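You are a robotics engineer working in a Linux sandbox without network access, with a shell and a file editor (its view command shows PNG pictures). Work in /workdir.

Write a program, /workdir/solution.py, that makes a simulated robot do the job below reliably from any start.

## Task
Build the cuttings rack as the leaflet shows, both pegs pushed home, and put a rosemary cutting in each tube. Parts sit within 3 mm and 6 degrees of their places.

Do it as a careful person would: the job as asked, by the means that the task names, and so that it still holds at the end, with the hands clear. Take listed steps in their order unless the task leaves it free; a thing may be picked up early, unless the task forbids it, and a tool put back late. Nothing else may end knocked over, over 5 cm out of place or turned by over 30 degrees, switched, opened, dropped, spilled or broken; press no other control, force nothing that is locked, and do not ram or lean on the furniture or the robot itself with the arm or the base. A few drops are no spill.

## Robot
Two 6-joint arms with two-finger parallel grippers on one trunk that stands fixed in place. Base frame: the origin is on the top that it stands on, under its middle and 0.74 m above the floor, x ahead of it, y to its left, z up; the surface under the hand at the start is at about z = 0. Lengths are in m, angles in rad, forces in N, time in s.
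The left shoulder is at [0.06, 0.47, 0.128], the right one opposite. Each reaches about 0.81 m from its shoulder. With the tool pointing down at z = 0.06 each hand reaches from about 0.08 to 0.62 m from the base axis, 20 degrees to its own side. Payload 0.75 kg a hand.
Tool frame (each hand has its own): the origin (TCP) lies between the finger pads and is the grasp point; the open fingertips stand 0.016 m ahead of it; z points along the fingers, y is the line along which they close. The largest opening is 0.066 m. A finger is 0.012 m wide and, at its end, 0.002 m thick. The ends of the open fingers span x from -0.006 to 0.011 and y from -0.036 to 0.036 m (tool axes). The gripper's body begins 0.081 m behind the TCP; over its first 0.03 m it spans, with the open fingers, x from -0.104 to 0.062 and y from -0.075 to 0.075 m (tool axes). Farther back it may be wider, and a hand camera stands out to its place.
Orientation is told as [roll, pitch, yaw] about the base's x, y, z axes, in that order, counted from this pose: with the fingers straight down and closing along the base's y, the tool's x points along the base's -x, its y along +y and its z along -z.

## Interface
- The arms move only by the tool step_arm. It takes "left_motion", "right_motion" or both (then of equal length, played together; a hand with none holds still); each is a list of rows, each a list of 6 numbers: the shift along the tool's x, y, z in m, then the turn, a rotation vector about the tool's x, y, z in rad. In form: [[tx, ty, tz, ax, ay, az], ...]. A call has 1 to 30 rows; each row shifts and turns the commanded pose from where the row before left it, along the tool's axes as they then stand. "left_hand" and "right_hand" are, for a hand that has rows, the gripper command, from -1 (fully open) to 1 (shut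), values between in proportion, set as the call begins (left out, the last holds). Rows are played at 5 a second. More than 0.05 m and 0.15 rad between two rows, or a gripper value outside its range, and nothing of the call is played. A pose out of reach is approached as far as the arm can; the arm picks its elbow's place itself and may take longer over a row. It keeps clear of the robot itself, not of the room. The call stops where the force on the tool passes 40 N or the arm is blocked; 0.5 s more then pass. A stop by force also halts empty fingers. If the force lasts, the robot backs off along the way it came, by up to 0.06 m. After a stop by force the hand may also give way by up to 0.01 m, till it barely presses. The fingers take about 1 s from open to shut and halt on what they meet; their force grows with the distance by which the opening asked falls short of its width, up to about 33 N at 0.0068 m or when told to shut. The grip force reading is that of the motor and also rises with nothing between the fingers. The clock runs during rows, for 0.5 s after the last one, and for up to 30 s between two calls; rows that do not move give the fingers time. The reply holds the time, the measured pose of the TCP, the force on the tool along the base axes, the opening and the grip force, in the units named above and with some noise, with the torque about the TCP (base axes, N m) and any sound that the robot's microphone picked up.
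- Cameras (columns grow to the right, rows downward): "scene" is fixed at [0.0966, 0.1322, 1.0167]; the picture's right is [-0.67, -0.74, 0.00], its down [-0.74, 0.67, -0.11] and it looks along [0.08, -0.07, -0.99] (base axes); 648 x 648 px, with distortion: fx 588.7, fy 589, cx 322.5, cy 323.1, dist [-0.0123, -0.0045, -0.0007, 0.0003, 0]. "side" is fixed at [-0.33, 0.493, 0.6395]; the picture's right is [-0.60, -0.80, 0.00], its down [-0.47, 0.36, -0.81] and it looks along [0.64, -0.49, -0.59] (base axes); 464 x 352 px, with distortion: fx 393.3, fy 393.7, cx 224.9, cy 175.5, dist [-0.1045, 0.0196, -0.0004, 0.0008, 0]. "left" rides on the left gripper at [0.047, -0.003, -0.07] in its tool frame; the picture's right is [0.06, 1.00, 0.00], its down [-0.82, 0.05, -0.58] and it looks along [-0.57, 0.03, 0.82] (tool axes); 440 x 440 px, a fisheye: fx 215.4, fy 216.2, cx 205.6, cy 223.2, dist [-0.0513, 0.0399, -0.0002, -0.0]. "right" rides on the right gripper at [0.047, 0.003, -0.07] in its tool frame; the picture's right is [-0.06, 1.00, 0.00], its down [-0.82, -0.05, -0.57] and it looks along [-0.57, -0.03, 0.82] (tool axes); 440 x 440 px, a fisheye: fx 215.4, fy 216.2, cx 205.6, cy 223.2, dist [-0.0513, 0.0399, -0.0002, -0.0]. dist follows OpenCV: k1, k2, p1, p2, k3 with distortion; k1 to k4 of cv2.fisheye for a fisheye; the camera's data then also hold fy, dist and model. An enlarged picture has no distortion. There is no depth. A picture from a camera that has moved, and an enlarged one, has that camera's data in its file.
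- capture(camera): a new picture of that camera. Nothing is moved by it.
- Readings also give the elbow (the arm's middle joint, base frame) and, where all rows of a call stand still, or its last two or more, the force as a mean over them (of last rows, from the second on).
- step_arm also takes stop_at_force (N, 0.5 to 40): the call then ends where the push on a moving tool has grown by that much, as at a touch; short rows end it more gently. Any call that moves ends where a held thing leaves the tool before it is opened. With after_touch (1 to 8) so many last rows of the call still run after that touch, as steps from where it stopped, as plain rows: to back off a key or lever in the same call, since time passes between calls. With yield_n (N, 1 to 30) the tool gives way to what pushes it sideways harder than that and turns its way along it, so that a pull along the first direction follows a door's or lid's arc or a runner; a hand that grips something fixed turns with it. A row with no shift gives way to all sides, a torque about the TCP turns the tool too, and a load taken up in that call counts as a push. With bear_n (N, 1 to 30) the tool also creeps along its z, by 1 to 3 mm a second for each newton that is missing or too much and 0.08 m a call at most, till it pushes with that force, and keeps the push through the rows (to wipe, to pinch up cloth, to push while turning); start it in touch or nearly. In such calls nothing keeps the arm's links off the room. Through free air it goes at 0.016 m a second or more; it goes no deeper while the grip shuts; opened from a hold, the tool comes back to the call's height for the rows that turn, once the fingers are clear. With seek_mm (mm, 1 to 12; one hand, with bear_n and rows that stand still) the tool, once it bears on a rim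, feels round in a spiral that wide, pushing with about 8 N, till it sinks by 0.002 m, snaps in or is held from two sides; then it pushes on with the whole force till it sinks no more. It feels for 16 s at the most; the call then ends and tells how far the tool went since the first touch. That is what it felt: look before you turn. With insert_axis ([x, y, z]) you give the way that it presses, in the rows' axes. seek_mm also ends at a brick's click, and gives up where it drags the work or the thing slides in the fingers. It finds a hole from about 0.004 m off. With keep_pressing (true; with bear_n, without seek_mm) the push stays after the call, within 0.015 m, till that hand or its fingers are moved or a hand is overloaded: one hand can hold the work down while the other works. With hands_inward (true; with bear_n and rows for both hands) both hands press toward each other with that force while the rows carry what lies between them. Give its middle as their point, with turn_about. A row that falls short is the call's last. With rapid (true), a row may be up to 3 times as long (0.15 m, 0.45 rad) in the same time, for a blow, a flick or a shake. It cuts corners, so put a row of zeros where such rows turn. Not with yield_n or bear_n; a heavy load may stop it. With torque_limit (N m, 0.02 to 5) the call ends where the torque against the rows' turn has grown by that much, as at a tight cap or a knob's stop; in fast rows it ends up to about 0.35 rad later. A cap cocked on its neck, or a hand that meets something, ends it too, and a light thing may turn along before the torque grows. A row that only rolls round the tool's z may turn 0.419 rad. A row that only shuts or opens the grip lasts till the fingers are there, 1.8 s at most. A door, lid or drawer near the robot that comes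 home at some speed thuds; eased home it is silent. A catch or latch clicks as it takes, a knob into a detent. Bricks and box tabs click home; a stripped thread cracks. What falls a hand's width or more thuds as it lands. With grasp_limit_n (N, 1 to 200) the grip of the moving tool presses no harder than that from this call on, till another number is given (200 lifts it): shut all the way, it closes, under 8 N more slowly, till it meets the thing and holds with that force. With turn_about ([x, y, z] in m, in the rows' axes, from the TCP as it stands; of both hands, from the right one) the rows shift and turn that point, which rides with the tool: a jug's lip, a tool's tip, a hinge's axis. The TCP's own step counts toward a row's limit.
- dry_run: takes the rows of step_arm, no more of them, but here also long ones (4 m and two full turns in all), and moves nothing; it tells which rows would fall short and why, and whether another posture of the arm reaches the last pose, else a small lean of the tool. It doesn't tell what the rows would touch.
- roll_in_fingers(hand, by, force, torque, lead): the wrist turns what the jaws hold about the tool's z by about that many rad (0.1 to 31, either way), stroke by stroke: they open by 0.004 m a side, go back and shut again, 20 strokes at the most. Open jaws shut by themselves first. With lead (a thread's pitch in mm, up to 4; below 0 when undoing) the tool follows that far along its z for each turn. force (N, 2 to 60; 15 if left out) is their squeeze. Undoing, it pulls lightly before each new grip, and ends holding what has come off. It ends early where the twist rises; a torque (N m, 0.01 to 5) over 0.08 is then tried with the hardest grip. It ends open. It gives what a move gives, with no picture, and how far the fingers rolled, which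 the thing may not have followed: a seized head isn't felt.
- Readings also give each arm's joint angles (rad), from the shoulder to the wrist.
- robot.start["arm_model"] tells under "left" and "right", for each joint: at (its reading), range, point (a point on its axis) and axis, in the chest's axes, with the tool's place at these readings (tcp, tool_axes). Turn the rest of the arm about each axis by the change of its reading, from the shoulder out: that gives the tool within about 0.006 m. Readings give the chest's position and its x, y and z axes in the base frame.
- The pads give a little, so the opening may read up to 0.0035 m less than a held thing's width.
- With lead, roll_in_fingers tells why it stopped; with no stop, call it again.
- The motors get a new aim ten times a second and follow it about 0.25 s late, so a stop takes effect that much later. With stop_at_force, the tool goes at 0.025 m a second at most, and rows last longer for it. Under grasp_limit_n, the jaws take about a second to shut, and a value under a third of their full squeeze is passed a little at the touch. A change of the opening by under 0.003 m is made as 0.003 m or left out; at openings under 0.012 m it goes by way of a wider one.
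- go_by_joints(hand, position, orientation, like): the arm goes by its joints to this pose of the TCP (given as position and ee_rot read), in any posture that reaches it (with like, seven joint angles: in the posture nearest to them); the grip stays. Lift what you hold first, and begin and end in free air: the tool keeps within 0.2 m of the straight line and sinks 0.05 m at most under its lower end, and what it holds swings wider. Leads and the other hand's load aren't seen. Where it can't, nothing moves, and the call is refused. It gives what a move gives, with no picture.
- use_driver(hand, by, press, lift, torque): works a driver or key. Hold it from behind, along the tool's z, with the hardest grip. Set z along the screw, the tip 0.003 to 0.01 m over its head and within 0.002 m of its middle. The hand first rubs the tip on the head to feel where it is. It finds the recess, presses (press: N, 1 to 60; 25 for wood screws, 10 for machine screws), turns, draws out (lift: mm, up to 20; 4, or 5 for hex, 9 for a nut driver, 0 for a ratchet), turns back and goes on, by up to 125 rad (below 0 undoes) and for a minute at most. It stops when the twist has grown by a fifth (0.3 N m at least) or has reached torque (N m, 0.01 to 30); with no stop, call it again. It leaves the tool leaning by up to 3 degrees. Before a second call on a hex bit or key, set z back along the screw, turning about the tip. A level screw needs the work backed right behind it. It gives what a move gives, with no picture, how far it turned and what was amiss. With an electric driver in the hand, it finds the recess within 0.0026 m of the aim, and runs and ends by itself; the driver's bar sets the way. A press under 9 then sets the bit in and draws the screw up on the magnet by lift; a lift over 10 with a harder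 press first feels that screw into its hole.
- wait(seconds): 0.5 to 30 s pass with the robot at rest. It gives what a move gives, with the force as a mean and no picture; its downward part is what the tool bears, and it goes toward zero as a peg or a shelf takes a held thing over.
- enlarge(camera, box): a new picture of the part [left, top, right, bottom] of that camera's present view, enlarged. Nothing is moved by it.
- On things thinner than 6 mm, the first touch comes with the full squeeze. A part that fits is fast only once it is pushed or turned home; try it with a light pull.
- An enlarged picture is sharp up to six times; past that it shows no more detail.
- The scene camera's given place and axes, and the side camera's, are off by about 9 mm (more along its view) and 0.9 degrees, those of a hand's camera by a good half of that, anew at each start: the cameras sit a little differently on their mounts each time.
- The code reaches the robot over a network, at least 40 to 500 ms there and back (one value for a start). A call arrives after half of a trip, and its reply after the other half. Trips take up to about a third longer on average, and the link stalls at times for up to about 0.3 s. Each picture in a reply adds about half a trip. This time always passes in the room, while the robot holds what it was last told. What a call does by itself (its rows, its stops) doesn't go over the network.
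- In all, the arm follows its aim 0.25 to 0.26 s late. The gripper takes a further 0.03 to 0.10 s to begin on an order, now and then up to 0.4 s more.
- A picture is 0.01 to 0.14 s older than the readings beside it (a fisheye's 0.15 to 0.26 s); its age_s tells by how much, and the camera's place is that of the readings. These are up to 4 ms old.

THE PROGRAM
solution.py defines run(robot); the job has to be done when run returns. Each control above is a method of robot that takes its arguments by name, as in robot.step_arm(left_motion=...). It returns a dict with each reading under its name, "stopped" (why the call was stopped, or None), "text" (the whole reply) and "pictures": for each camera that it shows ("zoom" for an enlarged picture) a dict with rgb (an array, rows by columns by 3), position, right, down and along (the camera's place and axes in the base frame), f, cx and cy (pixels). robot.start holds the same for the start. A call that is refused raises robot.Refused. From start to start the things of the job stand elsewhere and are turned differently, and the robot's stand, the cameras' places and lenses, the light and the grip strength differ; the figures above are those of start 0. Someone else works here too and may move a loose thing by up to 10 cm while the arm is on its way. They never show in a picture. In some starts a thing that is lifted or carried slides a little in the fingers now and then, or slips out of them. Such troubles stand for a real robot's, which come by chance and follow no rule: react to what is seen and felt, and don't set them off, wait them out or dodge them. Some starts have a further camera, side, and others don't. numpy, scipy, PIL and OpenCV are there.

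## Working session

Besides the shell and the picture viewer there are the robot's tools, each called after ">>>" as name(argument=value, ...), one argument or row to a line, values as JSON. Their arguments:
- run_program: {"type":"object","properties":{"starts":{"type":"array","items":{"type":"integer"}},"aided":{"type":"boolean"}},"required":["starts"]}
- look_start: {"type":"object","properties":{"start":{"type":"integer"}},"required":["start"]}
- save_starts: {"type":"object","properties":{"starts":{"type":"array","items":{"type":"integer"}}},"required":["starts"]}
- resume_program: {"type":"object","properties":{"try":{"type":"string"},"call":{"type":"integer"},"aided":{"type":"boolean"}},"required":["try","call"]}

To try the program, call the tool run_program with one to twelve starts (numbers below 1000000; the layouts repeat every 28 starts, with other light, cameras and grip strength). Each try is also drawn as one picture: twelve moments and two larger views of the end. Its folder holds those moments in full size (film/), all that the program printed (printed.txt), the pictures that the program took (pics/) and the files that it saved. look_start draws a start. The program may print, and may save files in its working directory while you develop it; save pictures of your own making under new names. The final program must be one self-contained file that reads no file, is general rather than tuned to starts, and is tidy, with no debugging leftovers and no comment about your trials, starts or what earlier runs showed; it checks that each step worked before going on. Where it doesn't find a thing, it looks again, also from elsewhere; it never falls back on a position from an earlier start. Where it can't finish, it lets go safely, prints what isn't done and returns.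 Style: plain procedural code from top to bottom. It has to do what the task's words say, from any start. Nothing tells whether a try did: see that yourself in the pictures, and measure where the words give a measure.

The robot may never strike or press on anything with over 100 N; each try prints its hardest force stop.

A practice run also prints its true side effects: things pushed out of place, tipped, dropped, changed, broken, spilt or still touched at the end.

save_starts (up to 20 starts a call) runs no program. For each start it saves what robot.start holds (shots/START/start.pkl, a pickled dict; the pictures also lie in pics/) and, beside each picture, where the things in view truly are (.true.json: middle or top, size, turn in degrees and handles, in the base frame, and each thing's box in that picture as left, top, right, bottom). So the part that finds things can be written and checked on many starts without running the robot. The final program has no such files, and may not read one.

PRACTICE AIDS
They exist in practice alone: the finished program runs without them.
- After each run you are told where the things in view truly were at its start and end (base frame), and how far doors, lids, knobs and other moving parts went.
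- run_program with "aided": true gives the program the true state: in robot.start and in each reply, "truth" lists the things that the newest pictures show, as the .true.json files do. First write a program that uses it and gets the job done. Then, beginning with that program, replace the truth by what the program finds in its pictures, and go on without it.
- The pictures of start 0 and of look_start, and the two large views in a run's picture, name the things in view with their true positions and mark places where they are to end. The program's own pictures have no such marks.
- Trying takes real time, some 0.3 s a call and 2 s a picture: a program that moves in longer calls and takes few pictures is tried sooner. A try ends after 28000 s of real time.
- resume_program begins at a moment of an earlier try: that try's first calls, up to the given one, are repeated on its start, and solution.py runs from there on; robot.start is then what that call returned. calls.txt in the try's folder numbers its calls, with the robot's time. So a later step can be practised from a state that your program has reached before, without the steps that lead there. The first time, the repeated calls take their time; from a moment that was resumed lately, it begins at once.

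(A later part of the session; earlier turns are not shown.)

```bash
cd /workdir; cat src/p1_geometry.py src/p2_shapes.py src/p3_pictures.py
```

```text
"""Builds the cuttings rack and plants it: uprights, rail, pegs, tubes, cuttings.

Parts are found by fitting their edges to the pictures. Each arm is first calibrated against the things on the
table. Every part is then looked at, gripped, measured in the fingers, set in and looked at again.
Poses are 4 x 4 matrices in the base frame. Every part goes into its place along its own -z.
"""
from itertools import islice
from types import SimpleNamespace as Record

import cv2
import numpy as np
from scipy.ndimage import distance_transform_edt, map_coordinates
from scipy.spatial import ConvexHull
from scipy.spatial.transform import Rotation

MM = 0.001
UP = np.array([0.0, 0.0, 1.0])


class Setback(Exception):
    """A step did not work out; the message says how."""


# ---------------------------------------------------------------- poses

def rx(a):
    c, s = np.cos(a), np.sin(a)
    return np.array([[1, 0, 0], [0, c, -s], [0, s, c]])


def ry(a):
    c, s = np.cos(a), np.sin(a)
    return np.array([[c, 0, s], [0, 1, 0], [-s, 0, c]])


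def rz(a):
    c, s = np.cos(a), np.sin(a)
    return np.array([[c, -s, 0], [s, c, 0], [0, 0, 1]])


def rot(vector):
    return cv2.Rodrigues(np.asarray(vector, float))[0]


def rotvec(R):
    return Rotation.from_matrix(R).as_rotvec()


def pose(R=np.eye(3), p=(0, 0, 0)):
    T = np.eye(4)
    T[:3, :3], T[:3, 3] = R, p
    return T


def inv(T):
    return pose(T[:3, :3].T, -T[:3, :3].T @ T[:3, 3])


def apply(T, points):
    return np.asarray(points) @ T[:3, :3].T + T[:3, 3]


def shifted(T, by):
    return pose(T[:3, :3], T[:3, 3] + by)


def small(change):
    """The pose for a shift and a rotation vector."""
    return pose(rot(change[3:]), change[:3])


def between(A, B, share):
    turn = rot(share * rotvec(A[:3, :3].T @ B[:3, :3]))
    return pose(A[:3, :3] @ turn, A[:3, 3] + share * (B[:3, 3] - A[:3, 3]))


def norm(v):
    return np.linalg.norm(v, axis=-1)


def unit(v):
    return np.asarray(v) / norm(v)[..., None]


def heading(T):
    return np.arctan2(T[1, 0], T[0, 0])


def angle(a, b):
    return np.arccos(np.clip(np.dot(a, b), -1, 1))


# ---------------------------------------------------------------- arm kinematics

DOWN = np.diag([-1.0, 1.0, -1.0])
UPPER_ARM, FOREARM, HAND, CRANK = np.hypot(0.3, 0.06), 0.3, 0.1997, np.arctan2(0.06, 0.3)
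JOINT_LOW = np.array([-2.9, -1.7, 0.26, -2.9, 0.12, -2.92])
JOINT_HIGH = np.array([2.9, 1.12, 2.9, 2.9, 2.09, 2.92])
ARM_ERRORS = np.array([0.015, 0.015, 0.015, 0.03, 0.03, 0.04] + [0.008] * 3 + [0.015] * 3 + [0.002] * 3 + [0.006] * 3)


def chain(arm, q):
    """Tool pose, joint axes and a point on each axis, for an arm without errors."""
    s, turned = arm.side, rz(arm.side * q[0])
    elbow = arm.shoulder + turned @ ry(q[1] + CRANK)[:, 2] * UPPER_ARM
    fore = turned @ ry(q[1] + q[2])
    wrist = elbow + fore[:, 2] * FOREARM
    rolled = fore @ rz(s * q[3])
    R = rolled @ ry(q[4]) @ rz(s * q[5])
    axes = np.array([s * UP, turned[:, 1], turned[:, 1], s * fore[:, 2], rolled[:, 1], s * R[:, 2]])
    return pose(R, wrist + R[:, 2] * HAND), axes, np.array([arm.shoulder, arm.shoulder, elbow, wrist, wrist, wrist])


def plain_joints(arm, T):
    """Joint angles for a tool pose, elbow up, for an arm without errors."""
    s, wrist = arm.side, T[:3, 3] - T[:3, 2] * HAND - arm.shoulder
    reach = norm(wrist)
    heading, lean = np.arctan2(wrist[1], wrist[0]), np.arctan2(np.hypot(*wrist[:2]), wrist[2])
    upper = lean - np.arccos(np.clip((UPPER_ARM ** 2 + reach ** 2 - FOREARM ** 2) / (2 * UPPER_ARM * reach), -1, 1))
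    fore = lean + np.arccos(np.clip((FOREARM ** 2 + reach ** 2 - UPPER_ARM ** 2) / (2 * FOREARM * reach), -1, 1))
    M = (rz(heading) @ ry(fore)).T @ T[:3, :3]
    return np.array([s * heading, upper - CRANK, fore - upper + CRANK, s * np.arctan2(M[1, 2], M[0, 2]),
                     np.arccos(np.clip(M[2, 2], -1, 1)), s * np.arctan2(M[2, 1], -M[2, 0])])


def tool_pose(arm, q=None, errors=None):
    """Where the tool truly is; the errors are those of the joints, of the arm's stand and of its flange."""
    q, errors = arm.q if q is None else q, arm.errors if errors is None else errors
    return small(errors[6:12]) @ chain(arm, q + errors[:6])[0] @ small(errors[12:])


def joints_for(arm, T):
    """The joint readings at which the tool truly is at T, or None out of reach."""
    q = plain_joints(arm, inv(small(arm.errors[6:12])) @ T @ inv(small(arm.errors[12:])))
    q_read = q - arm.errors[:6]
    return q_read if q[2] > JOINT_LOW[2] and (q_read > JOINT_LOW).all() and (q_read < JOINT_HIGH).all() else None


def strain(q):
    """How awkward a posture is: stretched, folded, wrist straight, wrist bent or twisted far."""
    over = np.maximum(0, [1.0 - q[2], q[2] - 2.3, 0.8 - q[4], q[4] - 1.8, abs(q[3]) - 1.0, abs(q[5]) - 2.0])
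    return over ** 2 @ [4, 4, 4, 6, 0.5, 1.5] + 0.03 * (q[3] ** 2 + q[5] ** 2)


def lead(arm, q, way):
    """How far the command must lie beyond q against sag and friction; way is each joint's direction, -1 to 1."""
    T, axes, points = chain(arm, q)
    lever = (np.cross(T[:3, 3] - 0.13 * T[:3, 2] - points, -UP) * axes).sum(1)
    sag = np.array([0, 0.0053, 0.0185, 0, -0.001, 0]) - lever * [0, 0.0617, 0.0782, 0.12, 0.014, 0]
    friction = np.array([0.0029, 0.0056, -0.0027, 0.0034, 0.0048, 0.0034]) + np.abs(lever) * [0, 0.029, 0.032, 0, 0, 0]
    return sag + way * np.maximum(friction, 0.002)


# ---------------------------------------------------------------- shapes

def loft(sections, at=(0, 0, 0), turn=np.eye(3)):
    """Rings of corners from sections in mm, each (z, radius) or (z, half x, half y)."""
    a = np.linspace(0, 2 * np.pi, 32, endpoint=False)
    circle, square = np.column_stack([np.cos(a), np.sin(a)]), np.array([[1, 1], [-1, 1], [-1, -1], [1, -1]])
    rings = [np.insert((circle if len(size) == 1 else square) * np.array(size, float), 2, z, 1) for z, *size in sections]
    return [(ring @ turn.T + at) * MM for ring in rings]


def hulls(lofts):
    """The convex pieces of lofts, each as the equations of its faces."""
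    return [np.unique(ConvexHull(np.vstack([a, b])).equations.round(7), axis=0)
            for rings in lofts for a, b in zip(rings, rings[1:]) if norm(a.mean(0) - b.mean(0)) > 1e-6]


def outside(pieces, points):
    """About how far the points lie outside the nearest convex piece; below zero inside."""
    return np.min([(points @ faces[:, :3].T + faces[:, 3]).max(-1) for faces in pieces], 0)


def along_lines(lines, step):
    """Points spread along the lines, and the lines' directions there."""
    points, ways = [np.zeros((0, 3))], [np.zeros((0, 3))]
    for a, b in lines:
        count = max(1, round(norm(b - a) / (step * max(1, norm(b - a) / 0.06) ** 0.5)))
        points.append(a + (np.arange(count)[:, None] + 0.5) / count * (b - a))
        ways.append(np.tile(unit(b - a), (count, 1)))
    return np.vstack(points), np.vstack(ways)


def lump(*lofts):
    """A shape that is only in the way, of sight or of the arm."""
    corners = np.vstack([ring for rings in lofts for ring in rings])
    return Record(solids=hulls(lofts), holes=[], corners=corners, low=corners.min(0), high=corners.max(0))


def make_shape(solids, holes=(), soft=(), step=0.003):
    """A shape with points on its sharp edges; soft lofts take room but show no edges."""
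    shape, lines, flanks = lump(*solids, *soft), [], []
    for k, rings in enumerate([*solids, *holes]):
        edges = [(ring[i - 1], ring[i]) for ring in rings for i in range(len(ring))]
        for a, b in zip(rings, rings[1:]):
            if len(a) == 4:
                edges += zip(a, b)
            elif k < len(solids) and b[0, 2] - a[0, 2] > 0.003:
                flanks.append((a[0, 0], a[0, 2], b[0, 0], b[0, 2]))
        lines += [(a, b) for a, b in edges if len(rings[0]) > 4 or norm(b - a) > 0.0045]
    points, ways = along_lines(lines, step)
    across, a = unit(np.cross(ways, [0.31, 0.57, 0.76])), np.linspace(0, 2 * np.pi, 36, endpoint=False)[:, None, None]
    around = points + 0.0004 * (across * np.cos(a) + np.cross(ways, across) * np.sin(a))
    shape.holes, shape.flanks = hulls(holes), flanks
    filled = ((outside(hulls(solids), around) < 0) & (outside(shape.holes, around) > 0 if holes else True)).sum(0)
    sharp = (filled > 2) & (filled < 34) & (np.abs(filled - 18) >= 3)
    shape.points, shape.ways = points[sharp], ways[sharp]
    return shape


def plate(half_x, half_y, top, floor, pits):
    """A block with pits (x, y, size) sunk into it from above."""
    return make_shape([loft([(0, half_x, half_y), (top, half_x, half_y)])],
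                      [loft([(z, *size) for z in (floor, top, top + 1)], (x, y, 0)) for x, y, *size in pits])


SLOTS, SOCKETS, STOCK = (-125, 125), (-78, -26, 26, 78), (-90, -30, 30, 90)
RACK_PITS = [(x, 0, 8.4, 15.4) for x in SLOTS] + [(x, 0, 13.4) for x in SOCKETS]
PEG_HOLE = 97.1
SHAPES = {
    "base": plate(150, 45, 24, 8, RACK_PITS),
    "rail": plate(150, 25, 16, 0, RACK_PITS),
    "tube holder": plate(56, 120, 40, 4, [(-30, y, 13.5) for y in STOCK]),
    "cutting holder": plate(56, 120, 50, 4, [(30, y, 11.5) for y in STOCK]),
    "upright": make_shape(
        [loft([(0, 6.1, 13.1), (3, 8, 15), (16, 8, 15), (16, 8, 23), (76, 8, 23), (76, 8, 15), (110, 8, 15),
               (113, 6.1, 13.1)])],
        [loft([(z, 4.35, 4.35) for z in (-16, -15, 15, 16)], (0, 0, PEG_HOLE), rx(np.pi / 2))], step=0.002),
    "peg": make_shape([loft([(-52, 2.5, 2.5), (-49.5, 3.9, 3.9), (0, 3.9, 3.9), (0, 10, 10), (26.5, 10, 10),
                             (28, 8.5, 8.5)])], step=0.0015),
    "tube": make_shape([loft([(0, 10), (2.5, 12.5), (125, 12.5)])], [loft([(3, 11), (125, 11), (126, 11)])]),
    "cutting": make_shape([loft([(-10, 8.5), (-6, 9.9), (0, 9.9), (0, 14.5), (13.2, 14.5), (14, 13.7)]),
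                           loft([(-44, 1.4), (-10, 1.4)])], soft=[loft([(14, 8), (35, 11), (53, 5)])], step=0.002),
    "leaflet": make_shape([loft([(0, 210, 96.5), (265, 210, 0.2)], turn=np.array([[1, 0, 0], [0, 1, 0.196], [0, 0, 1]]))]),
    "tank": make_shape([loft([(0, 29.5), (100, 29.5)])], [loft([(3, 27.5), (100, 27.5), (101, 27.5)])]),
    "mast": make_shape([loft([(0, 50), (43, 50)])], soft=[loft([(43, 36, 36), (56, 36, 36)]), loft([(56, 33), (92, 33)]),
                                                          loft([(0, 19), (700, 19)], (0, 0, 85), ry(-0.32))]),
}
ARM_STAND = lump(loft([(0, 112), (87, 112), (87, 60), (157, 60)]))

# One finger as rings of corners (its inner face at y = 0), and balls (x, y, z, radius) that enclose it and the gripper.
FINGER = [np.array([[x1, y, z], [x0, y, z], [x0, 0, z], [x1, 0, z]]) * MM
          for z, x0, x1, y in ((16, -2.5, 9.5, 2), (-16, -12.5, 14, 17), (-48, -26, 26, 27), (-76, -27, 27, 27))]
FINGER_SHAPE = lump(FINGER)
FINGER_RINGS = [a + share * (b - a) for a, b, count in zip(FINGER, FINGER[1:], (6, 3, 2)) for share in np.arange(count) / count]
FINGER_BALLS = np.array([(*point, max(0.0, -0.05 * point[2])) for ring in FINGER_RINGS for a, b in zip(ring, np.roll(ring, 1, 0))
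                         for point in np.linspace(a, b, int(norm(b - a) / 0.011) + 1, endpoint=False)])
GRIPPER_BALLS = MM * np.array(
    [(x, y, -89, 14) for x in (-8, 8) for y in range(-63, 64, 21)] + [(0, 0, z, 45) for z in (-130, -165, -200)]
    + [(-84, 0, -112, 31), (-48, 0, -110, 26), (50, 0, -80, 19), (36, 0, -96, 17)])
MIRROR = pose(np.diag([1.0, -1.0, 1.0]))


def finger_poses(tool, opening):
    return [tool @ side @ pose(p=(0, opening / 2, 0)) for side in (np.eye(4), MIRROR)]


def fingertip_shape(opening):
    """The outline of both fingertips as the hand's camera sees it."""
    line = MM * np.array([(-9, 2.2, -6), (-1.1, -0.1, 16), (8.75, -0.1, 16), (8.75, 1.55, 16), (12.3, 13.2, -6)])
    lines = [pair for T in finger_poses(np.eye(4), opening) for pair in zip(apply(T, line), apply(T, line[1:]))]
    points, ways = along_lines(lines, 0.001)
    return Record(points=points, ways=ways, flanks=[], solids=[], holes=[], low=points.min(0), high=points.max(0))


def crossing(faces, points, way):
    """Where rays enter and leave a convex piece."""
    rate = way @ faces[:, :3].T
    at = -(points @ faces[:, :3].T + faces[:, 3]) / np.where(np.abs(rate) < 1e-9, 1e-9, rate)
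    return np.where(rate <= -1e-9, at, -9).max(1), np.where(rate > -1e-9, at, 9).min(1)


def hidden(shape, points, eye, skin):
    """Which points lie behind more than skin of the shape; all in the shape's frame."""
    way, middle, out = unit(eye - points), (shape.low + shape.high) / 2, np.zeros(len(points), bool)
    near = norm(np.cross(middle - points, way)) < norm(shape.high - middle)
    if near.any():
        points, way = points[near], way[near]
        gaps = [crossing(faces, points, way) for faces in shape.holes]
        for faces in shape.solids:
            enter, leave = crossing(faces, points, way)
            enter, leave = np.maximum(enter, 0), np.minimum(leave, norm(eye - points))
            hollow = sum(np.maximum(0, np.minimum(leave, b) - np.maximum(enter, a)) for a, b in gaps)
            out[near] |= leave - enter - hollow > skin
    return out


def outline(shape, eye):
    """Points and directions on the sharp edges and on the flanks of round parts, as seen from the eye."""
    lines = []
    for r0, z0, r1, z1 in shape.flanks:
        cosine = (r0 + (r1 - r0) * (eye[2] - z0) / (z1 - z0)) / (np.hypot(*eye[:2]) + 1e-9)
        for side in (1, -1) if abs(cosine) < 1 else ():
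            out = rz(np.arctan2(eye[1], eye[0]) + side * np.arccos(cosine))[:, 0]
            lines.append((out * r0 + UP * z0, out * r1 + UP * z1))
    points, ways = along_lines(lines, 0.0015)
    return np.vstack([shape.points, points]), np.vstack([shape.ways, ways])


# ---------------------------------------------------------------- pictures and edge fitting

def make_picture(data):
    """A picture with its lens and its camera's given pose; blinds are the (shape, pose) that ride in front of it."""
    u, _, v = np.linalg.svd(np.column_stack([data["right"], data["down"], data["along"]]))
    return Record(rgb=data["rgb"], focus=np.array([data["f"], data.get("fy", data["f"])]),
                  centre=np.array([data["cx"], data["cy"]]), model=data.get("model"), dist=data.get("dist"),
                  camera=pose(u @ v, data["position"]), blinds=[], cache={})


def to_pixel(pic, X):
    """Pixels of points that are given in the camera's frame."""
    k = pic.dist
    if pic.model == "fisheye":
        r = norm(X[..., :2])[..., None] + 1e-12
        t = np.arctan2(r, X[..., 2:])
        flat = X[..., :2] / r * t * np.polyval([k[3], k[2], k[1], k[0], 1], t * t)
    else:
        flat = X[..., :2] / np.maximum(X[..., 2:], 1e-6)
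        if pic.model:
            flat = flat * np.polyval([k[4], k[1], k[0], 1], np.minimum(norm(flat)[..., None] ** 2, 2))
    return flat * pic.focus + pic.centre


def project(pic, points):
    return to_pixel(pic, apply(inv(pic.camera), points))


def on_plane(pic, pixel, z):
    """The point at height z that shows at a pixel."""
    flat = (np.asarray(pixel, float) - pic.centre) / pic.focus
    t = norm(flat) + 1e-9
    ray = pic.camera[:3, :3] @ (np.append(flat / t * np.sin(t), np.cos(t)) if pic.model == "fisheye" else [*flat, 1])
    return pic.camera[:3, 3] + ray * (z - pic.camera[2, 3]) / min(ray[2], -0.01)


def in_picture(pic, pixels, margin=4):
    inside = ((pixels > margin) & (pixels < np.array(pic.rgb.shape[1::-1]) - 1 - margin)).all(-1)
    return inside & (norm(pixels - pic.centre) < 1.04 * pic.focus[0]) if pic.model == "fisheye" else inside


def sample(image, pixels):
    grid = np.asarray(pixels, np.float32)
    return cv2.remap(image, grid[..., 0], grid[..., 1], cv2.INTER_LINEAR, borderMode=cv2.BORDER_REPLICATE)


def cut_out(pic, point, radius, pixel_size=0.0):
    """The part of a picture around a point, scaled down where its pixels are finer than pixel_size there."""
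    per_metre = pic.focus[0] / norm(point - pic.camera[:3, 3])
    middle, half, size = project(pic, point), 1.3 * radius * per_metre, np.array(pic.rgb.shape[1::-1])
    low, high = np.clip(middle - half, 0, size - 16).astype(int), np.clip(middle + half, 16, size).astype(int)
    rgb = pic.rgb[low[1]:max(high[1], low[1] + 16), low[0]:max(high[0], low[0] + 16)]
    scale = 1 / max(1.0, pixel_size * per_metre)
    rgb = cv2.resize(rgb, None, fx=scale, fy=scale, interpolation=cv2.INTER_AREA)
    return Record(**{**vars(pic), "rgb": rgb, "focus": pic.focus * scale,
                     "centre": (pic.centre - low + 0.5) * scale - 0.5, "cache": {}})


def tone(pic):
    """The picture with even contrast in light and shade, and its colours stressed."""
    if "tone" not in pic.cache:
        value = np.sqrt(pic.rgb.astype(np.float32) + 6)
        value *= 10 / np.percentile(value, 75)
        grey = value.mean(2, keepdims=True)
        pic.cache["tone"] = cv2.GaussianBlur(grey, (0, 0), 0.6)[..., None] + 2.5 * cv2.GaussianBlur(value - grey, (0, 0), 1)
    return pic.cache["tone"]


def edge_maps(pic, blur):
    """For eight directions, how much of an edge across that direction lies within about blur pixels."""
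    if "edges" not in pic.cache:
        gx, gy = (cv2.Sobel(tone(pic), cv2.CV_32F, *order, scale=0.125) for order in ((1, 0), (0, 1)))
        xx, xy, yy = ((a * b).mean(2) for a, b in ((gx, gx), (gx, gy), (gy, gy)))
        pic.cache["edges"] = []
        for c, s in [(float(np.cos(a)), float(np.sin(a))) for a in np.arange(8) * np.pi / 8]:
            across = np.maximum(xx * c * c + 2 * xy * c * s + yy * s * s, 0)
            edge = np.maximum(np.sqrt(across) - 1.7 * np.sqrt(np.maximum(xx + yy - across, 0)), 0) ** 2
            pic.cache["edges"].append(edge / (edge + 0.04))
    if pic.cache.get("blur") != blur:
        disc = cv2.getStructuringElement(cv2.MORPH_ELLIPSE, (2 * (blur // 2) + 1,) * 2)
        maps = [cv2.GaussianBlur(cv2.dilate(edges, disc), (0, 0), 0.6 * blur) for edges in pic.cache["edges"]]
        pic.cache.update(blur=blur, maps=np.array(maps))
    return pic.cache["maps"]


def in_sight(pic, points, others):
    """Which points the picture shows, with neither the fingers nor the other things in the way."""
    seen = in_picture(pic, project(pic, points))
    for shape, T in [*((blind, pic.camera @ at) for blind, at in pic.blinds), *others]:
        seen &= ~hidden(shape, apply(inv(T), points), apply(inv(T), pic.camera[:3, 3]), 0.002)
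    return seen


def visible_edges(pic, camera, shape, T, others):
    """The edge points of the shape at T that the camera sees: the points, their pixels and the edges' normals."""
    points, ways = outline(shape, apply(inv(T), camera[:3, 3]))
    seen = inv(camera) @ T
    X = apply(seen, points)
    pixels = to_pixel(pic, X)
    along = to_pixel(pic, apply(seen, points + 1e-4 * ways)) - pixels
    keep = np.flatnonzero((X[:, 2] > 0.01) & in_picture(pic, pixels) & (norm(along) > 2.5e-5 * pic.focus[0] / norm(X)))
    blinds = [(blind, camera @ at) for blind, at in pic.blinds]
    for other, at in [(shape, T), *blinds, *others]:
        skin = 0.0004 if at is T else 0.002
        keep = keep[~hidden(other, apply(inv(at) @ T, points[keep]), apply(inv(at), camera[:3, 3]), skin)]
    return points[keep], pixels[keep], unit(along[keep])[:, ::-1] * [1, -1]


def direction_index(normals):
    return np.round(np.arctan2(normals[:, 1], normals[:, 0]) * 8 / np.pi).astype(int) % 8


def linearise(views, place, x):
    """The visible edges of each view (picture, shape, things in the way), and how their pixels move with x.

    place(x) gives the camera's and the shape's pose for each view; x counts in units of its expected spread.
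    """
    moved, found = [place(x + 0.01 * change) for change in np.eye(len(x))], []
    for k, ((pic, shape, others), (camera, T)) in enumerate(zip(views, place(x))):
        points, pixels, normals = visible_edges(pic, camera, shape, T, others)
        if len(points):
            slope = [(to_pixel(pic, apply(inv(m[k][0]) @ m[k][1], points)) - pixels) / 0.01 for m in moved]
            found.append(Record(pic=pic, pixels=pixels, normals=normals, slope=np.stack(slope, -1)))
    return found


def search(views, place, x, count=1200):
    """Coarse fit: a shrinking cloud of guesses is scored against ever sharper edge maps."""
    rng, found = np.random.default_rng(0), linearise(views, place, x)
    total = sum(len(edges.pixels) for edges in found)
    if total < 15:
        return x
    for edges in found:
        keep = np.linspace(0, len(edges.pixels) - 1, int(np.ceil(len(edges.pixels) * min(1, 300 / total)))).astype(int)
        edges.pixels, edges.slope, edges.index = edges.pixels[keep], edges.slope[keep], direction_index(edges.normals[keep])
    slope = np.vstack([edges.slope for edges in found])
    gains, axes = np.linalg.eigh(np.einsum("nij,nik->jk", slope, slope) / len(slope))
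    cloud = best = np.vstack([np.zeros(len(x)), rng.normal(size=(3 * count, len(x)))])
    for blur in [b for b in (8, 5, 5, 3, 3, 2, 2, 1, 1) if b <= max(1, np.sqrt(gains.sum()) / 2.5)]:
        score = -0.002 * ((cloud + x) ** 2).sum(1)
        for edges in found:
            maps = edge_maps(edges.pic, blur)
            at = edges.pixels + 0.5 + (cloud @ edges.slope.reshape(-1, len(x)).T).reshape(len(cloud), -1, 2)
            at = np.clip(at, 0, np.array(maps.shape[:0:-1]) - 1).astype(int)
            score += maps[edges.index, at[..., 1], at[..., 0]].sum(1) / len(slope)
        best = cloud[np.argsort(-score)[:count // 30]]
        jitter = rng.normal(size=(count, len(x))) * np.minimum(0.7 * blur / np.sqrt(np.abs(gains) + 1e-9), 0.5) @ axes.T
        cloud = np.vstack([best, best[rng.integers(len(best), size=count)] + jitter * rng.uniform(0.3, 1.2, (count, 1))])
    return x + best[0]


def contrasts(image, edges, steps):
    """How fast an image changes at the steps along each edge point's normal."""
    normals = edges.normals[:, None]
    line = edges.pixels[:, None] + np.r_[steps[0] - 0.5, steps, steps[-1] + 0.5][:, None] * normals
    profile = sum(sample(image, line + aside * normals[..., ::-1] * [1, -1]) for aside in (-1.5, 0, 1.5)) / 3
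    contrast = np.sqrt(((profile[:, 2:] - profile[:, :-2]) ** 2).mean(2))
    a, b, c = contrast[:, :-2], contrast[:, 1:-1], contrast[:, 2:]
    return ((b >= a) & (b > c)) * b, steps[1:-1] + np.clip(0.25 * (a - c) / np.minimum(a - 2 * b + c, -1e-9), -1, 1)


def edge_offsets(edges, window):
    """Along each normal: how far off the likeliest edge within the window lies, and its strength.

    The edge is picked by tone, then located in linear light, where blur does not shift it.
    """
    if "linear" not in edges.pic.cache:
        edges.pic.cache["linear"] = cv2.GaussianBlur((edges.pic.rgb / np.float32(255)) ** 2, (0, 0), 0.6)
    steps, rows = np.arange(-np.ceil(2 * window) - 1, np.ceil(2 * window) + 1.5, 0.5), np.arange(len(edges.pixels))
    strength, rough = contrasts(tone(edges.pic), edges, steps)
    best = (strength / (strength + 0.4) * np.exp(-0.5 * (steps[1:-1] / window) ** 2)).argmax(1)
    peak, fine = contrasts(edges.pic.cache["linear"], edges, steps)
    rough = rough[rows, best]
    peak *= np.abs(fine - rough[:, None]) < 1
    return np.where(peak.max(1) > 0, fine[rows, peak.argmax(1)], rough), strength[rows, best]


def polish(views, place, x, windows=(3, 2, 1.5, 1.0)):
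    """Fine fit by robust least squares. Gives x, its covariance and the share of the edges that truly show."""
    result = Record(x=x, covariance=np.eye(len(x)), support=0.0, count=0)
    for window in windows:
        found = linearise(views, place, x)
        if not found:
            break
        A = np.vstack([np.einsum("ni,nij->nj", edges.normals, edges.slope) for edges in found])
        offset, strength = np.hstack([edge_offsets(edges, window) for edges in found])
        step = np.zeros(len(x))
        for _ in range(4):
            weight = strength ** 2 / (strength ** 2 + 0.03) / (1 + ((offset - A @ step) / (0.6 * window)) ** 2) ** 2 / 2.25
            covariance = np.linalg.inv((A.T * weight) @ A + np.eye(len(x)))
            step = covariance @ (A.T @ (weight * offset) - x)
        x = x + step
        support = np.mean(strength ** 2 / (strength ** 2 + 0.02) * np.exp(-((offset - A @ step) / 0.9) ** 2))
        result = Record(x=x, covariance=covariance, support=support, count=len(offset))
    return result
```

```bash
cd /workdir; cat src/p4_motion.py src/p5_looking.py src/p6_finding.py
```

```text
# ---------------------------------------------------------------- keeping clear

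WIDEST, BODY_MARGIN = 0.066, 0.003
GRID_LOW, GRID_STEP, GRID_SIZE = np.array([0.18, -0.6, 0.005]), 0.01, (55, 115, 29)


def standing(job, but=()):
    """The parts whose place on the table or in the rack is known."""
    return [part for part in job.parts if part.state in ("loose", "set") and not any(part is other for other in but)]


def solids(job, but=()):
    return [(part.shape, part.pose) for part in standing(job, but)]


def arm_balls(arm, q, opening, load=None):
    """Balls (x, y, z, radius) that cover the arm; load is a held part's shape and its pose in the tool."""
    tool, joints = tool_pose(arm, q), apply(small(arm.errors[6:12]), chain(arm, q + arm.errors[:6])[2])
    sets = [(FINGER_BALLS, T) for T in finger_poses(tool, opening)] + [(GRIPPER_BALLS, tool)]
    if load:
        sets.append((np.insert(np.vstack([load[0].points[::12], load[0].corners[::7]]), 3, 0, 1), tool @ load[1]))
    links = np.vstack([np.linspace(joints[0], joints[2], 8)[5:], np.linspace(joints[2], joints[3], 8)[1:-1]])
    return np.vstack([np.column_stack([apply(T, balls[:, :3]), balls[:, 3]]) for balls, T in sets]
                     + [np.column_stack([links, [0.035] * 7 + [0.047] * 2])])


def gaps(job, balls, but=()):
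    """For each ball, its distance from the table, from the known things and from unknown clutter."""
    centres, radii, known = balls[:, :3], balls[:, 3], np.full(len(balls), 0.03)
    body = [(SHAPES["mast"], job.mast)] + [(ARM_STAND, shifted(job.mast, arm.shoulder * [1, 1, 0])) for arm in job.arms]
    for (shape, T), margin in [(thing, 0.0) for thing in solids(job, but)] + [(thing, BODY_MARGIN) for thing in body]:
        local = apply(inv(T), centres)
        near = np.maximum(shape.low - local, local - shape.high).max(1) < radii + 0.03
        if near.any():
            known[near] = np.minimum(known[near], outside(shape.solids, local[near]) - radii[near] - margin)
    clutter = map_coordinates(job.clutter, ((centres - GRID_LOW) / GRID_STEP).T, order=1, cval=1.0) - radii
    return centres[:, 2] - radii, known, clutter


def path_length(arm, a, b):
    """How many rows a move takes at full pace."""
    A, B = chain(arm, a)[0], chain(arm, b)[0]
    return max(norm(B[:3, 3] - A[:3, 3]) / 0.036, norm(rotvec(A[:3, :3].T @ B[:3, :3])) / 0.12, np.abs(b - a).max() / 0.12)


def route(job, arm, goal):
    """Joint waypoints to the goal that keep the arm and its load clear, raised where that is needed."""
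    rng, best = np.random.default_rng(0), (np.inf, None)
    load = arm.held and (arm.held.shape, arm.in_tool)
    for trial in range(60):
        lifts = [rng.uniform([0, -0.6, -0.35, 0, -0.1, 0], [0, 0, 0.45, 0, 0.3, 0]) * min(1, trial / 15) for _ in "ab"]
        points = [arm.q] + [np.clip(q + lift, JOINT_LOW + 0.1, JOINT_HIGH) for q, lift in zip((arm.q, goal), lifts) if trial]
        legs = [(a, b, path_length(arm, a, b)) for a, b in zip(points, points[1:] + [goal])]
        cost = sum(length for _, _, length in legs)
        if cost < best[0]:
            path = [q for a, b, length in legs for q in np.linspace(a, b, int(2 * length) + 2)[1:]]
            table, known, clutter = gaps(job, np.vstack([arm_balls(arm, q, arm.opening, load) for q in path]))
            known, clutter = (gap.reshape(len(path), -1).min(1) for gap in (np.minimum(table, known), clutter))
            cost += 3e5 * (np.maximum(0, 0.022 - known) ** 2).sum() + 3e4 * (np.maximum(0, 0.02 - clutter) ** 2).sum()
            best = min(best, (cost, points[1:] + [goal]), key=lambda option: option[0])
            if cost < 1.3 * path_length(arm, arm.q, goal) + 4:
                break
    return best[1]


# ---------------------------------------------------------------- moving

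def read_pose(reply, arm):
    turn = Rotation.from_euler("xyz", reply[arm.name + "_ee_rot"]).as_matrix()
    return pose(turn @ DOWN, reply[arm.name + "_position"])


def note(job, reply):
    """Takes over the readings of a reply. The tool's pose is read more finely than the joints are."""
    for arm in job.arms:
        coarse, fine = np.delete(reply[arm.name + "_joint angles"], 2), plain_joints(arm, read_pose(reply, arm))
        arm.q = fine if np.abs(fine - coarse).max() < 0.1 else coarse
        arm.opening = reply[arm.name + "_opening"]
    return reply


def make_arm(start, name, side):
    arm = Record(name=name, side=side, shoulder=np.array([0.06, -0.47 * side, 0.128]), errors=np.zeros(18),
                 way=np.zeros(6), bias=np.zeros(6), held=None, in_tool=None, parked=False, anchored=False, stops=[])
    arm.q = arm.aim = arm.command = plain_joints(arm, read_pose(start, arm))
    arm.opening = start[name + "_opening"]
    arm.mount = inv(read_pose(start, arm)) @ make_picture(start["pictures"][name]).camera
    return arm


def timed(arm, waypoints, pace):
    """One set of joint angles for each row along the waypoints, easing in and out."""
    fine = np.vstack([waypoints[:1]] + [np.linspace(a, b, 5)[1:] for a, b in zip(waypoints, waypoints[1:])])
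    marks = np.cumsum([0] + [path_length(arm, a, b) + 1e-9 for a, b in zip(fine, fine[1:])])
    count = int(marks[-1] / pace) + 3
    speed = np.minimum(np.minimum(np.arange(count) + 0.7, np.arange(count)[::-1] + 0.4) / 2, 1)
    at = np.cumsum([0, *speed]) / speed.sum() * marks[-1]
    return np.column_stack([np.interp(at, marks, column) for column in fine.T])


def rows_to(arm, command):
    """The rows that take the arm's command to new joint angles."""
    count = int(path_length(arm, arm.command, command) / 1.2) + 1
    poses = [chain(arm, q)[0] for q in np.linspace(arm.command, command, count + 1)]
    arm.command = command
    return [[*step[:3, 3].tolist(), *rotvec(step[:3, :3]).tolist()] for step in map(np.matmul, map(inv, poses), poses[1:])]


def play(job, arm, rows, **options):
    for first in range(0, len(rows), 30):
        reply = note(job, job.robot.step_arm(**{arm.name + "_motion": rows[first:first + 30]}, **options))
        if reply["stopped"] or "out of reach" in reply["text"]:
            arm.aim, arm.command, arm.way, arm.bias, arm.anchored = arm.q, arm.q, np.zeros(6), np.zeros(6), False
            arm.stops.append(arm.q)
            raise Setback(f"the {arm.name} arm was stopped: {reply['stopped'] or 'out of reach'}")


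def anchor(job, arm):
    """Sets the command by an absolute pose, as rows only tell changes."""
    command = arm.q + lead(arm, arm.q, 0)
    T = chain(arm, command)[0]
    try:
        note(job, job.robot.go_by_joints(hand=arm.name, position=T[:3, 3].tolist(),
                                         orientation=Rotation.from_matrix(T[:3, :3] @ DOWN).as_euler("xyz").tolist()))
        arm.command, arm.way, arm.bias, arm.anchored = command, np.zeros(6), np.zeros(6), True
    except job.robot.Refused:
        pass


def drive(job, arm, waypoints, pace=1.0, touching=False, **options):
    """Moves along joint waypoints. In free air, what the joints fall short by is made up for in the next move."""
    path, rows = timed(arm, [arm.aim if touching else arm.q, *waypoints], pace), []
    moving = np.abs(path - path[0]).max(0) > 0.001
    for q, ahead in zip(path, [*path[1:], path[-1]]):
        arm.way = moving * np.clip(arm.way + (ahead - q) / 0.001, -1, 1)
        rows += rows_to(arm, q + lead(arm, q, arm.way) + arm.bias)
    arm.aim, arm.parked = path[-1], False
    play(job, arm, rows + [[0.0] * 6], **options)
    if not touching:
        arm.bias = np.clip(arm.bias + 0.6 * np.abs(arm.way) * (arm.aim - arm.q), -0.04, 0.04)


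def straight(arm, A, B):
    """Joint waypoints along the straight line from tool pose A to B."""
    count = int(norm(B[:3, 3] - A[:3, 3]) / 0.015 + norm(rotvec(A[:3, :3].T @ B[:3, :3])) / 0.15) + 1
    waypoints = [joints_for(arm, between(A, B, (k + 1) / count)) for k in range(count)]
    if any(q is None or np.abs(q - last).max() > 1 for q, last in zip(waypoints, [arm.q, *waypoints])):
        raise Setback(f"the {arm.name} arm cannot follow a straight line there")
    return waypoints


def slide(job, arm, T, pace=0.4, touching=False, **options):
    """Moves the tool in a straight line."""
    drive(job, arm, straight(arm, tool_pose(arm, arm.aim if touching else arm.q), T), pace, touching, **options)


def set_fingers(job, arm, opening, **options):
    play(job, arm, [[0.0] * 6], **{arm.name + "_hand": float(1 - 2 * min(opening, WIDEST) / WIDEST)}, **options)


def park(job, arm):
    """Takes the arm out to its own side, clear of the work and of the scene camera's view."""
    if not arm.parked:
        aside = pose(rz(-0.6 * arm.side) @ DOWN, (0.25, -0.6 * arm.side, 0.32))
        drive(job, arm, route(job, arm, plain_joints(arm, aside)))
        if not arm.anchored:
            anchor(job, arm)
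        arm.parked = True


def travel(job, arm, q):
    """Takes the arm to a posture through free air, once the other arm is out of the way."""
    for other in job.arms:
        if other is not arm:
            park(job, other)
    if not arm.anchored:
        anchor(job, arm)
    drive(job, arm, route(job, arm, q))


# ---------------------------------------------------------------- taking pictures

def hand_picture(job, arm, around=None, radius=0.0):
    """A picture from the hand, whole or enlarged around a point, with the camera's calibrated pose."""
    if around is None:
        pic = make_picture(job.robot.capture(camera=arm.name)["pictures"][arm.name])
    else:
        lens = Record(**{**vars(job.lenses[arm.name]), "camera": tool_pose(arm) @ arm.mount})
        half = float(np.clip(radius * lens.focus[0] / norm(around - lens.camera[:3, 3]), 40, 140))
        middle = np.clip(project(lens, around), half, np.array(lens.rgb.shape[1::-1]) - half)
        box = [int(v) for v in (*(middle - half), *(middle + half))]
        pic = make_picture(job.robot.enlarge(camera=arm.name, box=box)["pictures"]["zoom"])
    pic.q, pic.opening = arm.q, arm.opening
    return seat(arm, pic)


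def seat(arm, pic):
    """Gives a hand's picture the camera pose that the calibration tells, and the fingers in front of it."""
    pic.camera = tool_pose(arm, pic.q) @ arm.mount
    pic.blinds = [(FINGER_SHAPE, T) for T in finger_poses(inv(arm.mount), pic.opening - 0.001)]
    return pic


def scene_picture(job):
    """The scene camera's view with both arms aside, joined from four enlarged pictures."""
    for arm in job.arms:
        park(job, arm)
    lens = job.lenses["scene"]
    height, width = lens.rgb.shape[:2]
    whole = Record(rgb=np.zeros((2 * height, 2 * width, 3), np.float32), focus=2 * lens.focus, centre=2 * lens.centre,
                   model=None, dist=None, camera=lens.camera, blinds=[], cache={})
    weights = np.zeros_like(whole.rgb[..., :1]) + 1e-6
    for left, top in ((0, 0), (0.47, 0), (0, 0.47), (0.47, 0.47)):
        box = [int(v) for v in (left * width, top * height, (left + 0.53) * width, (top + 0.53) * height)]
        tile = make_picture(job.robot.enlarge(camera="scene", box=box)["pictures"]["zoom"])
        scale = whole.focus / tile.focus
        warp = np.column_stack([np.diag(scale), whole.centre - scale * tile.centre])
        fade = np.outer(*(np.minimum(np.arange(n), np.arange(n)[::-1]) for n in tile.rgb.shape[:2])).astype(np.float32)
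        fade = cv2.warpAffine(fade, warp, (2 * width, 2 * height))[..., None]
        whole.rgb += fade * cv2.warpAffine(tile.rgb, warp, (2 * width, 2 * height), flags=cv2.INTER_CUBIC,
                                           borderMode=cv2.BORDER_REPLICATE)
        weights += fade
    whole.rgb = (whole.rgb / weights).round().astype(np.uint8)
    return whole


# ---------------------------------------------------------------- finding things

def middle_of(shape, T):
    return apply(T, (shape.low + shape.high) / 2)


def size_of(shape):
    return norm(shape.high - shape.low) / 2


def views_of(pics, things, others, margin=0.02):
    """A view for each picture and each thing (shape, pose), with whatever may hide that thing."""
    return [(cut_out(pic, middle_of(shape, T), size_of(shape) + margin), shape,
             [*others, *(other for other in things if other[1] is not T)]) for pic in pics for shape, T in things]


def fit_things(pics, things, others, spread, frame=None):
    """Fits things as one rigid body. spread is the doubt in shift and turn, along the axes of the frame."""
    frame = pose(p=middle_of(*things[0])) if frame is None else frame
    views = views_of(pics, things, others, 0.015 + 3 * max(spread[:3]))

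    def change(x):
        return frame @ small(x * spread) @ inv(frame)

    def place(x):
        moved = change(x)
        return [(pic.camera, moved @ T) for pic in pics for _, T in things]

    fit = polish(views, place, search(views, place, np.zeros(6)))
    fit.change = change(fit.x)
    return fit


def doubt(across, height, tilt, turn):
    return np.array([across, across, height, tilt, tilt, turn])


def unexplained(pic, things):
    """A mask of the picture without the edges of the known things and without the print on the leaflet."""
    mask = np.ones(pic.rgb.shape[:2], np.float32)
    for shape, T, edges in things:
        for pixel in project(pic, edges).round().astype(int).tolist():
            cv2.circle(mask, pixel, 2, 0, -1)
        if shape is SHAPES["leaflet"] and apply(inv(pic.camera) @ T, shape.corners)[:, 2].min() > 0.02:
            cv2.fillConvexPoly(mask, cv2.convexHull(project(pic, apply(T, shape.corners)).round().astype(np.int32)), 0)
    return mask


def sweep(pic, kind, spots, reach, known):
    """Matches of a part that rests on the table, turned any way, within reach of the spots; the best come first."""
    shape, size, matches, given = SHAPES[kind], size_of(SHAPES[kind]), [], []
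    known = [(other, T, apply(T, visible_edges(pic, pic.camera, other, T, [])[0])) for other, T in known]
    for spot in spots:
        near = cut_out(pic, spot, reach + size, 0.003 if size > 0.1 else 0.0012)
        half = int(reach * near.focus[0] / norm(spot - near.camera[:3, 3])) + 1
        maps = np.pad(edge_maps(near, 2) * unexplained(near, known), ((0, 0), (half, half), (half, half)))
        windows = np.lib.stride_tricks.sliding_window_view(maps, (2 * half + 1,) * 2, (1, 2))
        for turn in [0.0] if kind in ("tank", "mast") else np.arange(0, 2 * np.pi, 0.075 if size > 0.1 else 0.17):
            T = pose(rz(turn), spot) @ RESTS[kind]
            points, pixels, normals = visible_edges(near, near.camera, shape, T, [])
            if len(points) > 0.15 * len(shape.points):
                every = slice(None, None, len(points) // 90 + 1)
                score = windows[direction_index(normals[every]), *(pixels[every, ::-1].T + 0.5).astype(int)].mean(0)
                row, column = np.unravel_index(score.argmax(), score.shape)
                middle = apply(T, points).mean(0)
                moved = on_plane(near, project(near, middle) + [column - half, row - half], middle[2])
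                matches.append((score.max(), shifted(T, moved - middle)))
    for _, T in sorted(matches, key=lambda match: -match[0]):
        ends = apply(T, [shape.low, shape.high])
        if all(norm(other - ends).max() > 0.3 * size for other in given):
            given.append(ends)
            yield T


def grid(low, high, step, z=0.0):
    """Spots that cover a rectangle."""
    xs, ys = (np.linspace(a, b, 2 * int(np.ceil((b - a) / step)) + 1)[1::2] for a, b in zip(low, high))
    return [np.array([x, y, z]) for x in xs for y in ys]


def lying(kind, turn, height):
    """A part's pose when it lies with its middle over the origin."""
    return shifted(pose(turn), UP * height - turn @ middle_of(SHAPES[kind], np.eye(4)))


PLATES = ("base", "cutting holder", "tube holder", "rail")
RESTS = {kind: np.eye(4) for kind in (*PLATES, "leaflet", "tank", "mast")}
RESTS.update({kind: lying(kind, ry(np.pi / 2), height)
              for kind, height in (("upright", 0.008), ("peg", 0.01), ("tube", 0.0125), ("cutting", 0.0145))})
STOCKED = {("tube holder", "upright"): [(30, 60, 24)], ("cutting holder", "upright"): [(-30, 60, 34)],
           ("tube holder", "tube"): [(-30, y, 4) for y in STOCK],
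           ("cutting holder", "cutting"): [(30, y, 50) for y in STOCK]}
WANTED = {**dict.fromkeys(("leaflet", *PLATES, "tank"), 1), "upright": 2, "peg": 2, "tube": 4, "cutting": 4}
ENOUGH = {**dict.fromkeys(PLATES, 0.6), "leaflet": 0.3, "tank": 0.45, "upright": 0.4, "peg": 0.5, "tube": 0.25,
          "cutting": 0.35}
TABLE, BEHIND = ((-0.05, -0.6), (0.63, 0.6)), ((0.45, -0.25), (0.7, 0.35))


def chroma(pic):
    """How much redder and how much bluer than green each pixel is, counted from the colour of the table."""
    if "chroma" not in pic.cache:
        value = np.log(cv2.GaussianBlur(pic.rgb.astype(np.float32), (0, 0), 0.8) + 4)
        tint = value[..., ::2] - value[..., 1:2]
        pixels = project(pic, np.array(grid((0.05, -0.3), (0.45, 0.45), 0.01)))
        pixels = pixels[in_picture(pic, pixels)]
        table = sample(tint, pixels[None])[0] if len(pixels) > 20 else tint.reshape(-1, 2)
        warm = table[:, 0] - table[:, 1]
        pic.cache["chroma"] = tint - np.median(table[warm >= np.median(warm)], 0)
    return pic.cache["chroma"]


def greenery(pic):
    red, blue = np.moveaxis(chroma(pic), 2, 0)
    return np.clip((-red - 0.5 * np.maximum(blue, 0) - 0.15) / 0.15, 0, 1)


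def leafy(pic, T, others):
    """How well the colours bear out a cutting at T: green where its leaves are and none on its cork."""
    share = []
    for heights, radius in ((np.linspace(0.02, 0.048, 8), 0.004), (np.linspace(-0.004, 0.01, 4), 0.006)):
        points = apply(T, [(x * radius, y * radius, z) for z in heights for x, y in ((1, 0), (0, 1), (-1, 0), (0, -1))])
        seen = in_sight(pic, points, others)
        share.append(sample(greenery(pic), project(pic, points[seen])[None]).mean() if seen.sum() > 5 else 0.3)
    return float(np.clip(share[0] / 0.35, 0, 1) * np.clip(1.3 - 2 * share[1], 0, 1))


def green_spots(pic):
    """Places on the table with about as much green as a cutting has."""
    green = cv2.morphologyEx((greenery(pic) > 0.5).astype(np.uint8), cv2.MORPH_CLOSE, np.ones((5, 5), np.uint8))
    _, _, stats, middles = cv2.connectedComponentsWithStats(green)
    spots = [(on_plane(pic, middle, 0.015), area) for middle, area in zip(middles[1:], stats[1:, 4])]
    return [spot * [1, 1, 0] for spot, area in spots if (spot[:2] > TABLE[0]).all() and (spot[:2] < TABLE[1]).all()
            and 4e-5 < area * (norm(spot - pic.camera[:3, 3]) / pic.focus[0]) ** 2 < 2.5e-3]


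def collides(job, shape, T):
    """Whether a part at T would take up room that a known part takes."""
    middle = (shape.low + shape.high) / 2
    points = apply(T, middle + 0.7 * (shape.points[::5] - middle))
    for other, at in solids(job):
        local = apply(inv(at), points)
        inside = outside(other.solids, local) < 0
        if other.holes and other is not shape:
            inside &= outside(other.holes, local) > 0
        if inside.mean() > 0.25:
            return True
    return False


def appraise(job, pics, kind, T, spread, but=()):
    """Fits a part near T. Gives how well the pictures bear it out, and its pose."""
    fit = fit_things(pics, [(SHAPES[kind], T)], solids(job, but), spread)
    return fit.support * min(1, fit.count / 40), fit.change @ T


def guesses(job, pic, kind):
    """Batches of poses in which a part may be, from the likeliest to a search of the whole table."""
    holders = [part for part in standing(job) if part.kind.endswith("holder")]

    def best(count, spots, reach):
        matches = sweep(pic, kind, spots, reach, solids(job))
        return list(islice((T for T in matches if not collides(job, SHAPES[kind], T)), count))

    def tiles(area, step):
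        return [spot for spot in grid(*area, step) if in_picture(pic, project(pic, spot))
                and (not pic.blinds or norm(spot - pic.camera[:3, 3]) < 0.42)]

    yield [part.pose for part in job.parts if part.kind == kind and part.state == "lost"]
    yield [holder.pose @ pose(p=np.array(at) * MM) for holder in holders for at in STOCKED.get((holder.kind, kind), [])]
    if kind == "leaflet":
        yield best(1, grid(*BEHIND, 0.07), 0.035)
    elif kind == "tank":
        yield best(8, tiles(TABLE, 0.05), 0.025)
    else:
        if kind == "cutting":
            yield [T for spot in green_spots(pic) for T in best(4, [spot], 0.04)]
        if kind == "peg":
            yield best(6, [apply(holder.pose, spot) for holder in holders
                           for spot in grid((-0.07, -0.13), (0.07, 0.13), 0.14, holder.shape.high[2])], 0.07)
        if not pic.blinds:
            yield best(8, tiles(TABLE, 0.17), 0.085)
        yield best(16, tiles(TABLE, 0.08), 0.04)


def make_part(kind, T):
    """A part is loose, held, set or lost."""
    return Record(kind=kind, shape=SHAPES[kind], pose=T, state="loose")


def loose(job, kind):
    return [part for part in job.parts if part.kind == kind and part.state == "loose"]


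def count_of(job, kind):
    return sum(part.kind == kind and part.state != "lost" for part in job.parts)


def find(job, pic, kind):
    """Adds the missing parts of a kind that the picture shows, with less trust where one was lost before."""
    shape = SHAPES[kind]
    lost = [middle_of(shape, part.pose) for part in job.parts if part.kind == kind and part.state == "lost"]
    for batch in guesses(job, pic, kind) if count_of(job, kind) < WANTED[kind] else ():
        spread = doubt(0.003, job.height_doubt, 0.003, 0.04 if size_of(shape) > 0.1 else 0.08)
        fits = [appraise(job, [pic], kind, T, spread) for T in batch if not collides(job, shape, T)]
        fits = [(score * 0.9 ** sum(norm(middle_of(shape, T) - spot) < 0.015 for spot in lost)
                 * (leafy(pic, T, solids(job)) if kind == "cutting" else 1), T) for score, T in fits]
        for score, T in sorted(fits, key=lambda fit: -fit[0]):
            DEBUG(kind, score, T)
            if score > ENOUGH[kind] and not collides(job, shape, T):
                job.parts.append(make_part(kind, T))
                if count_of(job, kind) == WANTED[kind]:
                    return


def level_scene_camera(job, pic):
    """Corrects the scene camera's height and tilt, from the big flat parts all lying on one table."""
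    plates, given = standing(job), pic.camera
    tops = [apply(part.pose, UP * part.shape.high[2]) for part in plates]
    views = [(cut_out(pic, top, 0.18), part.shape, [(SHAPES["mast"], job.mast)]) for part, top in zip(plates, tops)]
    table = np.median([part.pose[2, 3] for part in plates])

    def place(x):
        turn, eye, placed = rot([0.016 * x[0], 0.016 * x[1], 0]), given[:3, 3] + UP * (0.006 * x[2] - table), []
        for part, top, own in zip(plates, tops, x[3:].reshape(-1, 3)):
            ray, height = turn @ (top - given[:3, 3]), part.shape.high[2]
            spot = eye + ray * (height - eye[2]) / ray[2] + [*0.002 * own[:2], -height]
            placed.append((pose(turn @ given[:3, :3], eye), pose(rz(heading(part.pose) + 0.01 * own[2]), spot)))
        return placed

    fit = polish(views, place, np.zeros(3 + 3 * len(plates)), (3, 2, 2, 1.5, 1, 1))
    for part, (camera, T) in zip(plates, place(fit.x)):
        part.pose, pic.camera = T, camera
    job.lenses["scene"].camera, job.height_doubt = pic.camera, 0.001


def find_mast(job, pic):
    """Notes where the picture shows the foot of the robot's own mast, as all places count from that picture."""
    for T in islice(sweep(pic, "mast", [np.zeros(3)], 0.035, []), 1):
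        score, T = appraise(job, [pic], "mast", T, doubt(0.003, 0.0005, 0.001, 0.001))
        DEBUG('mast', score, T)
        job.mast = T if score > 0.4 else job.mast
```

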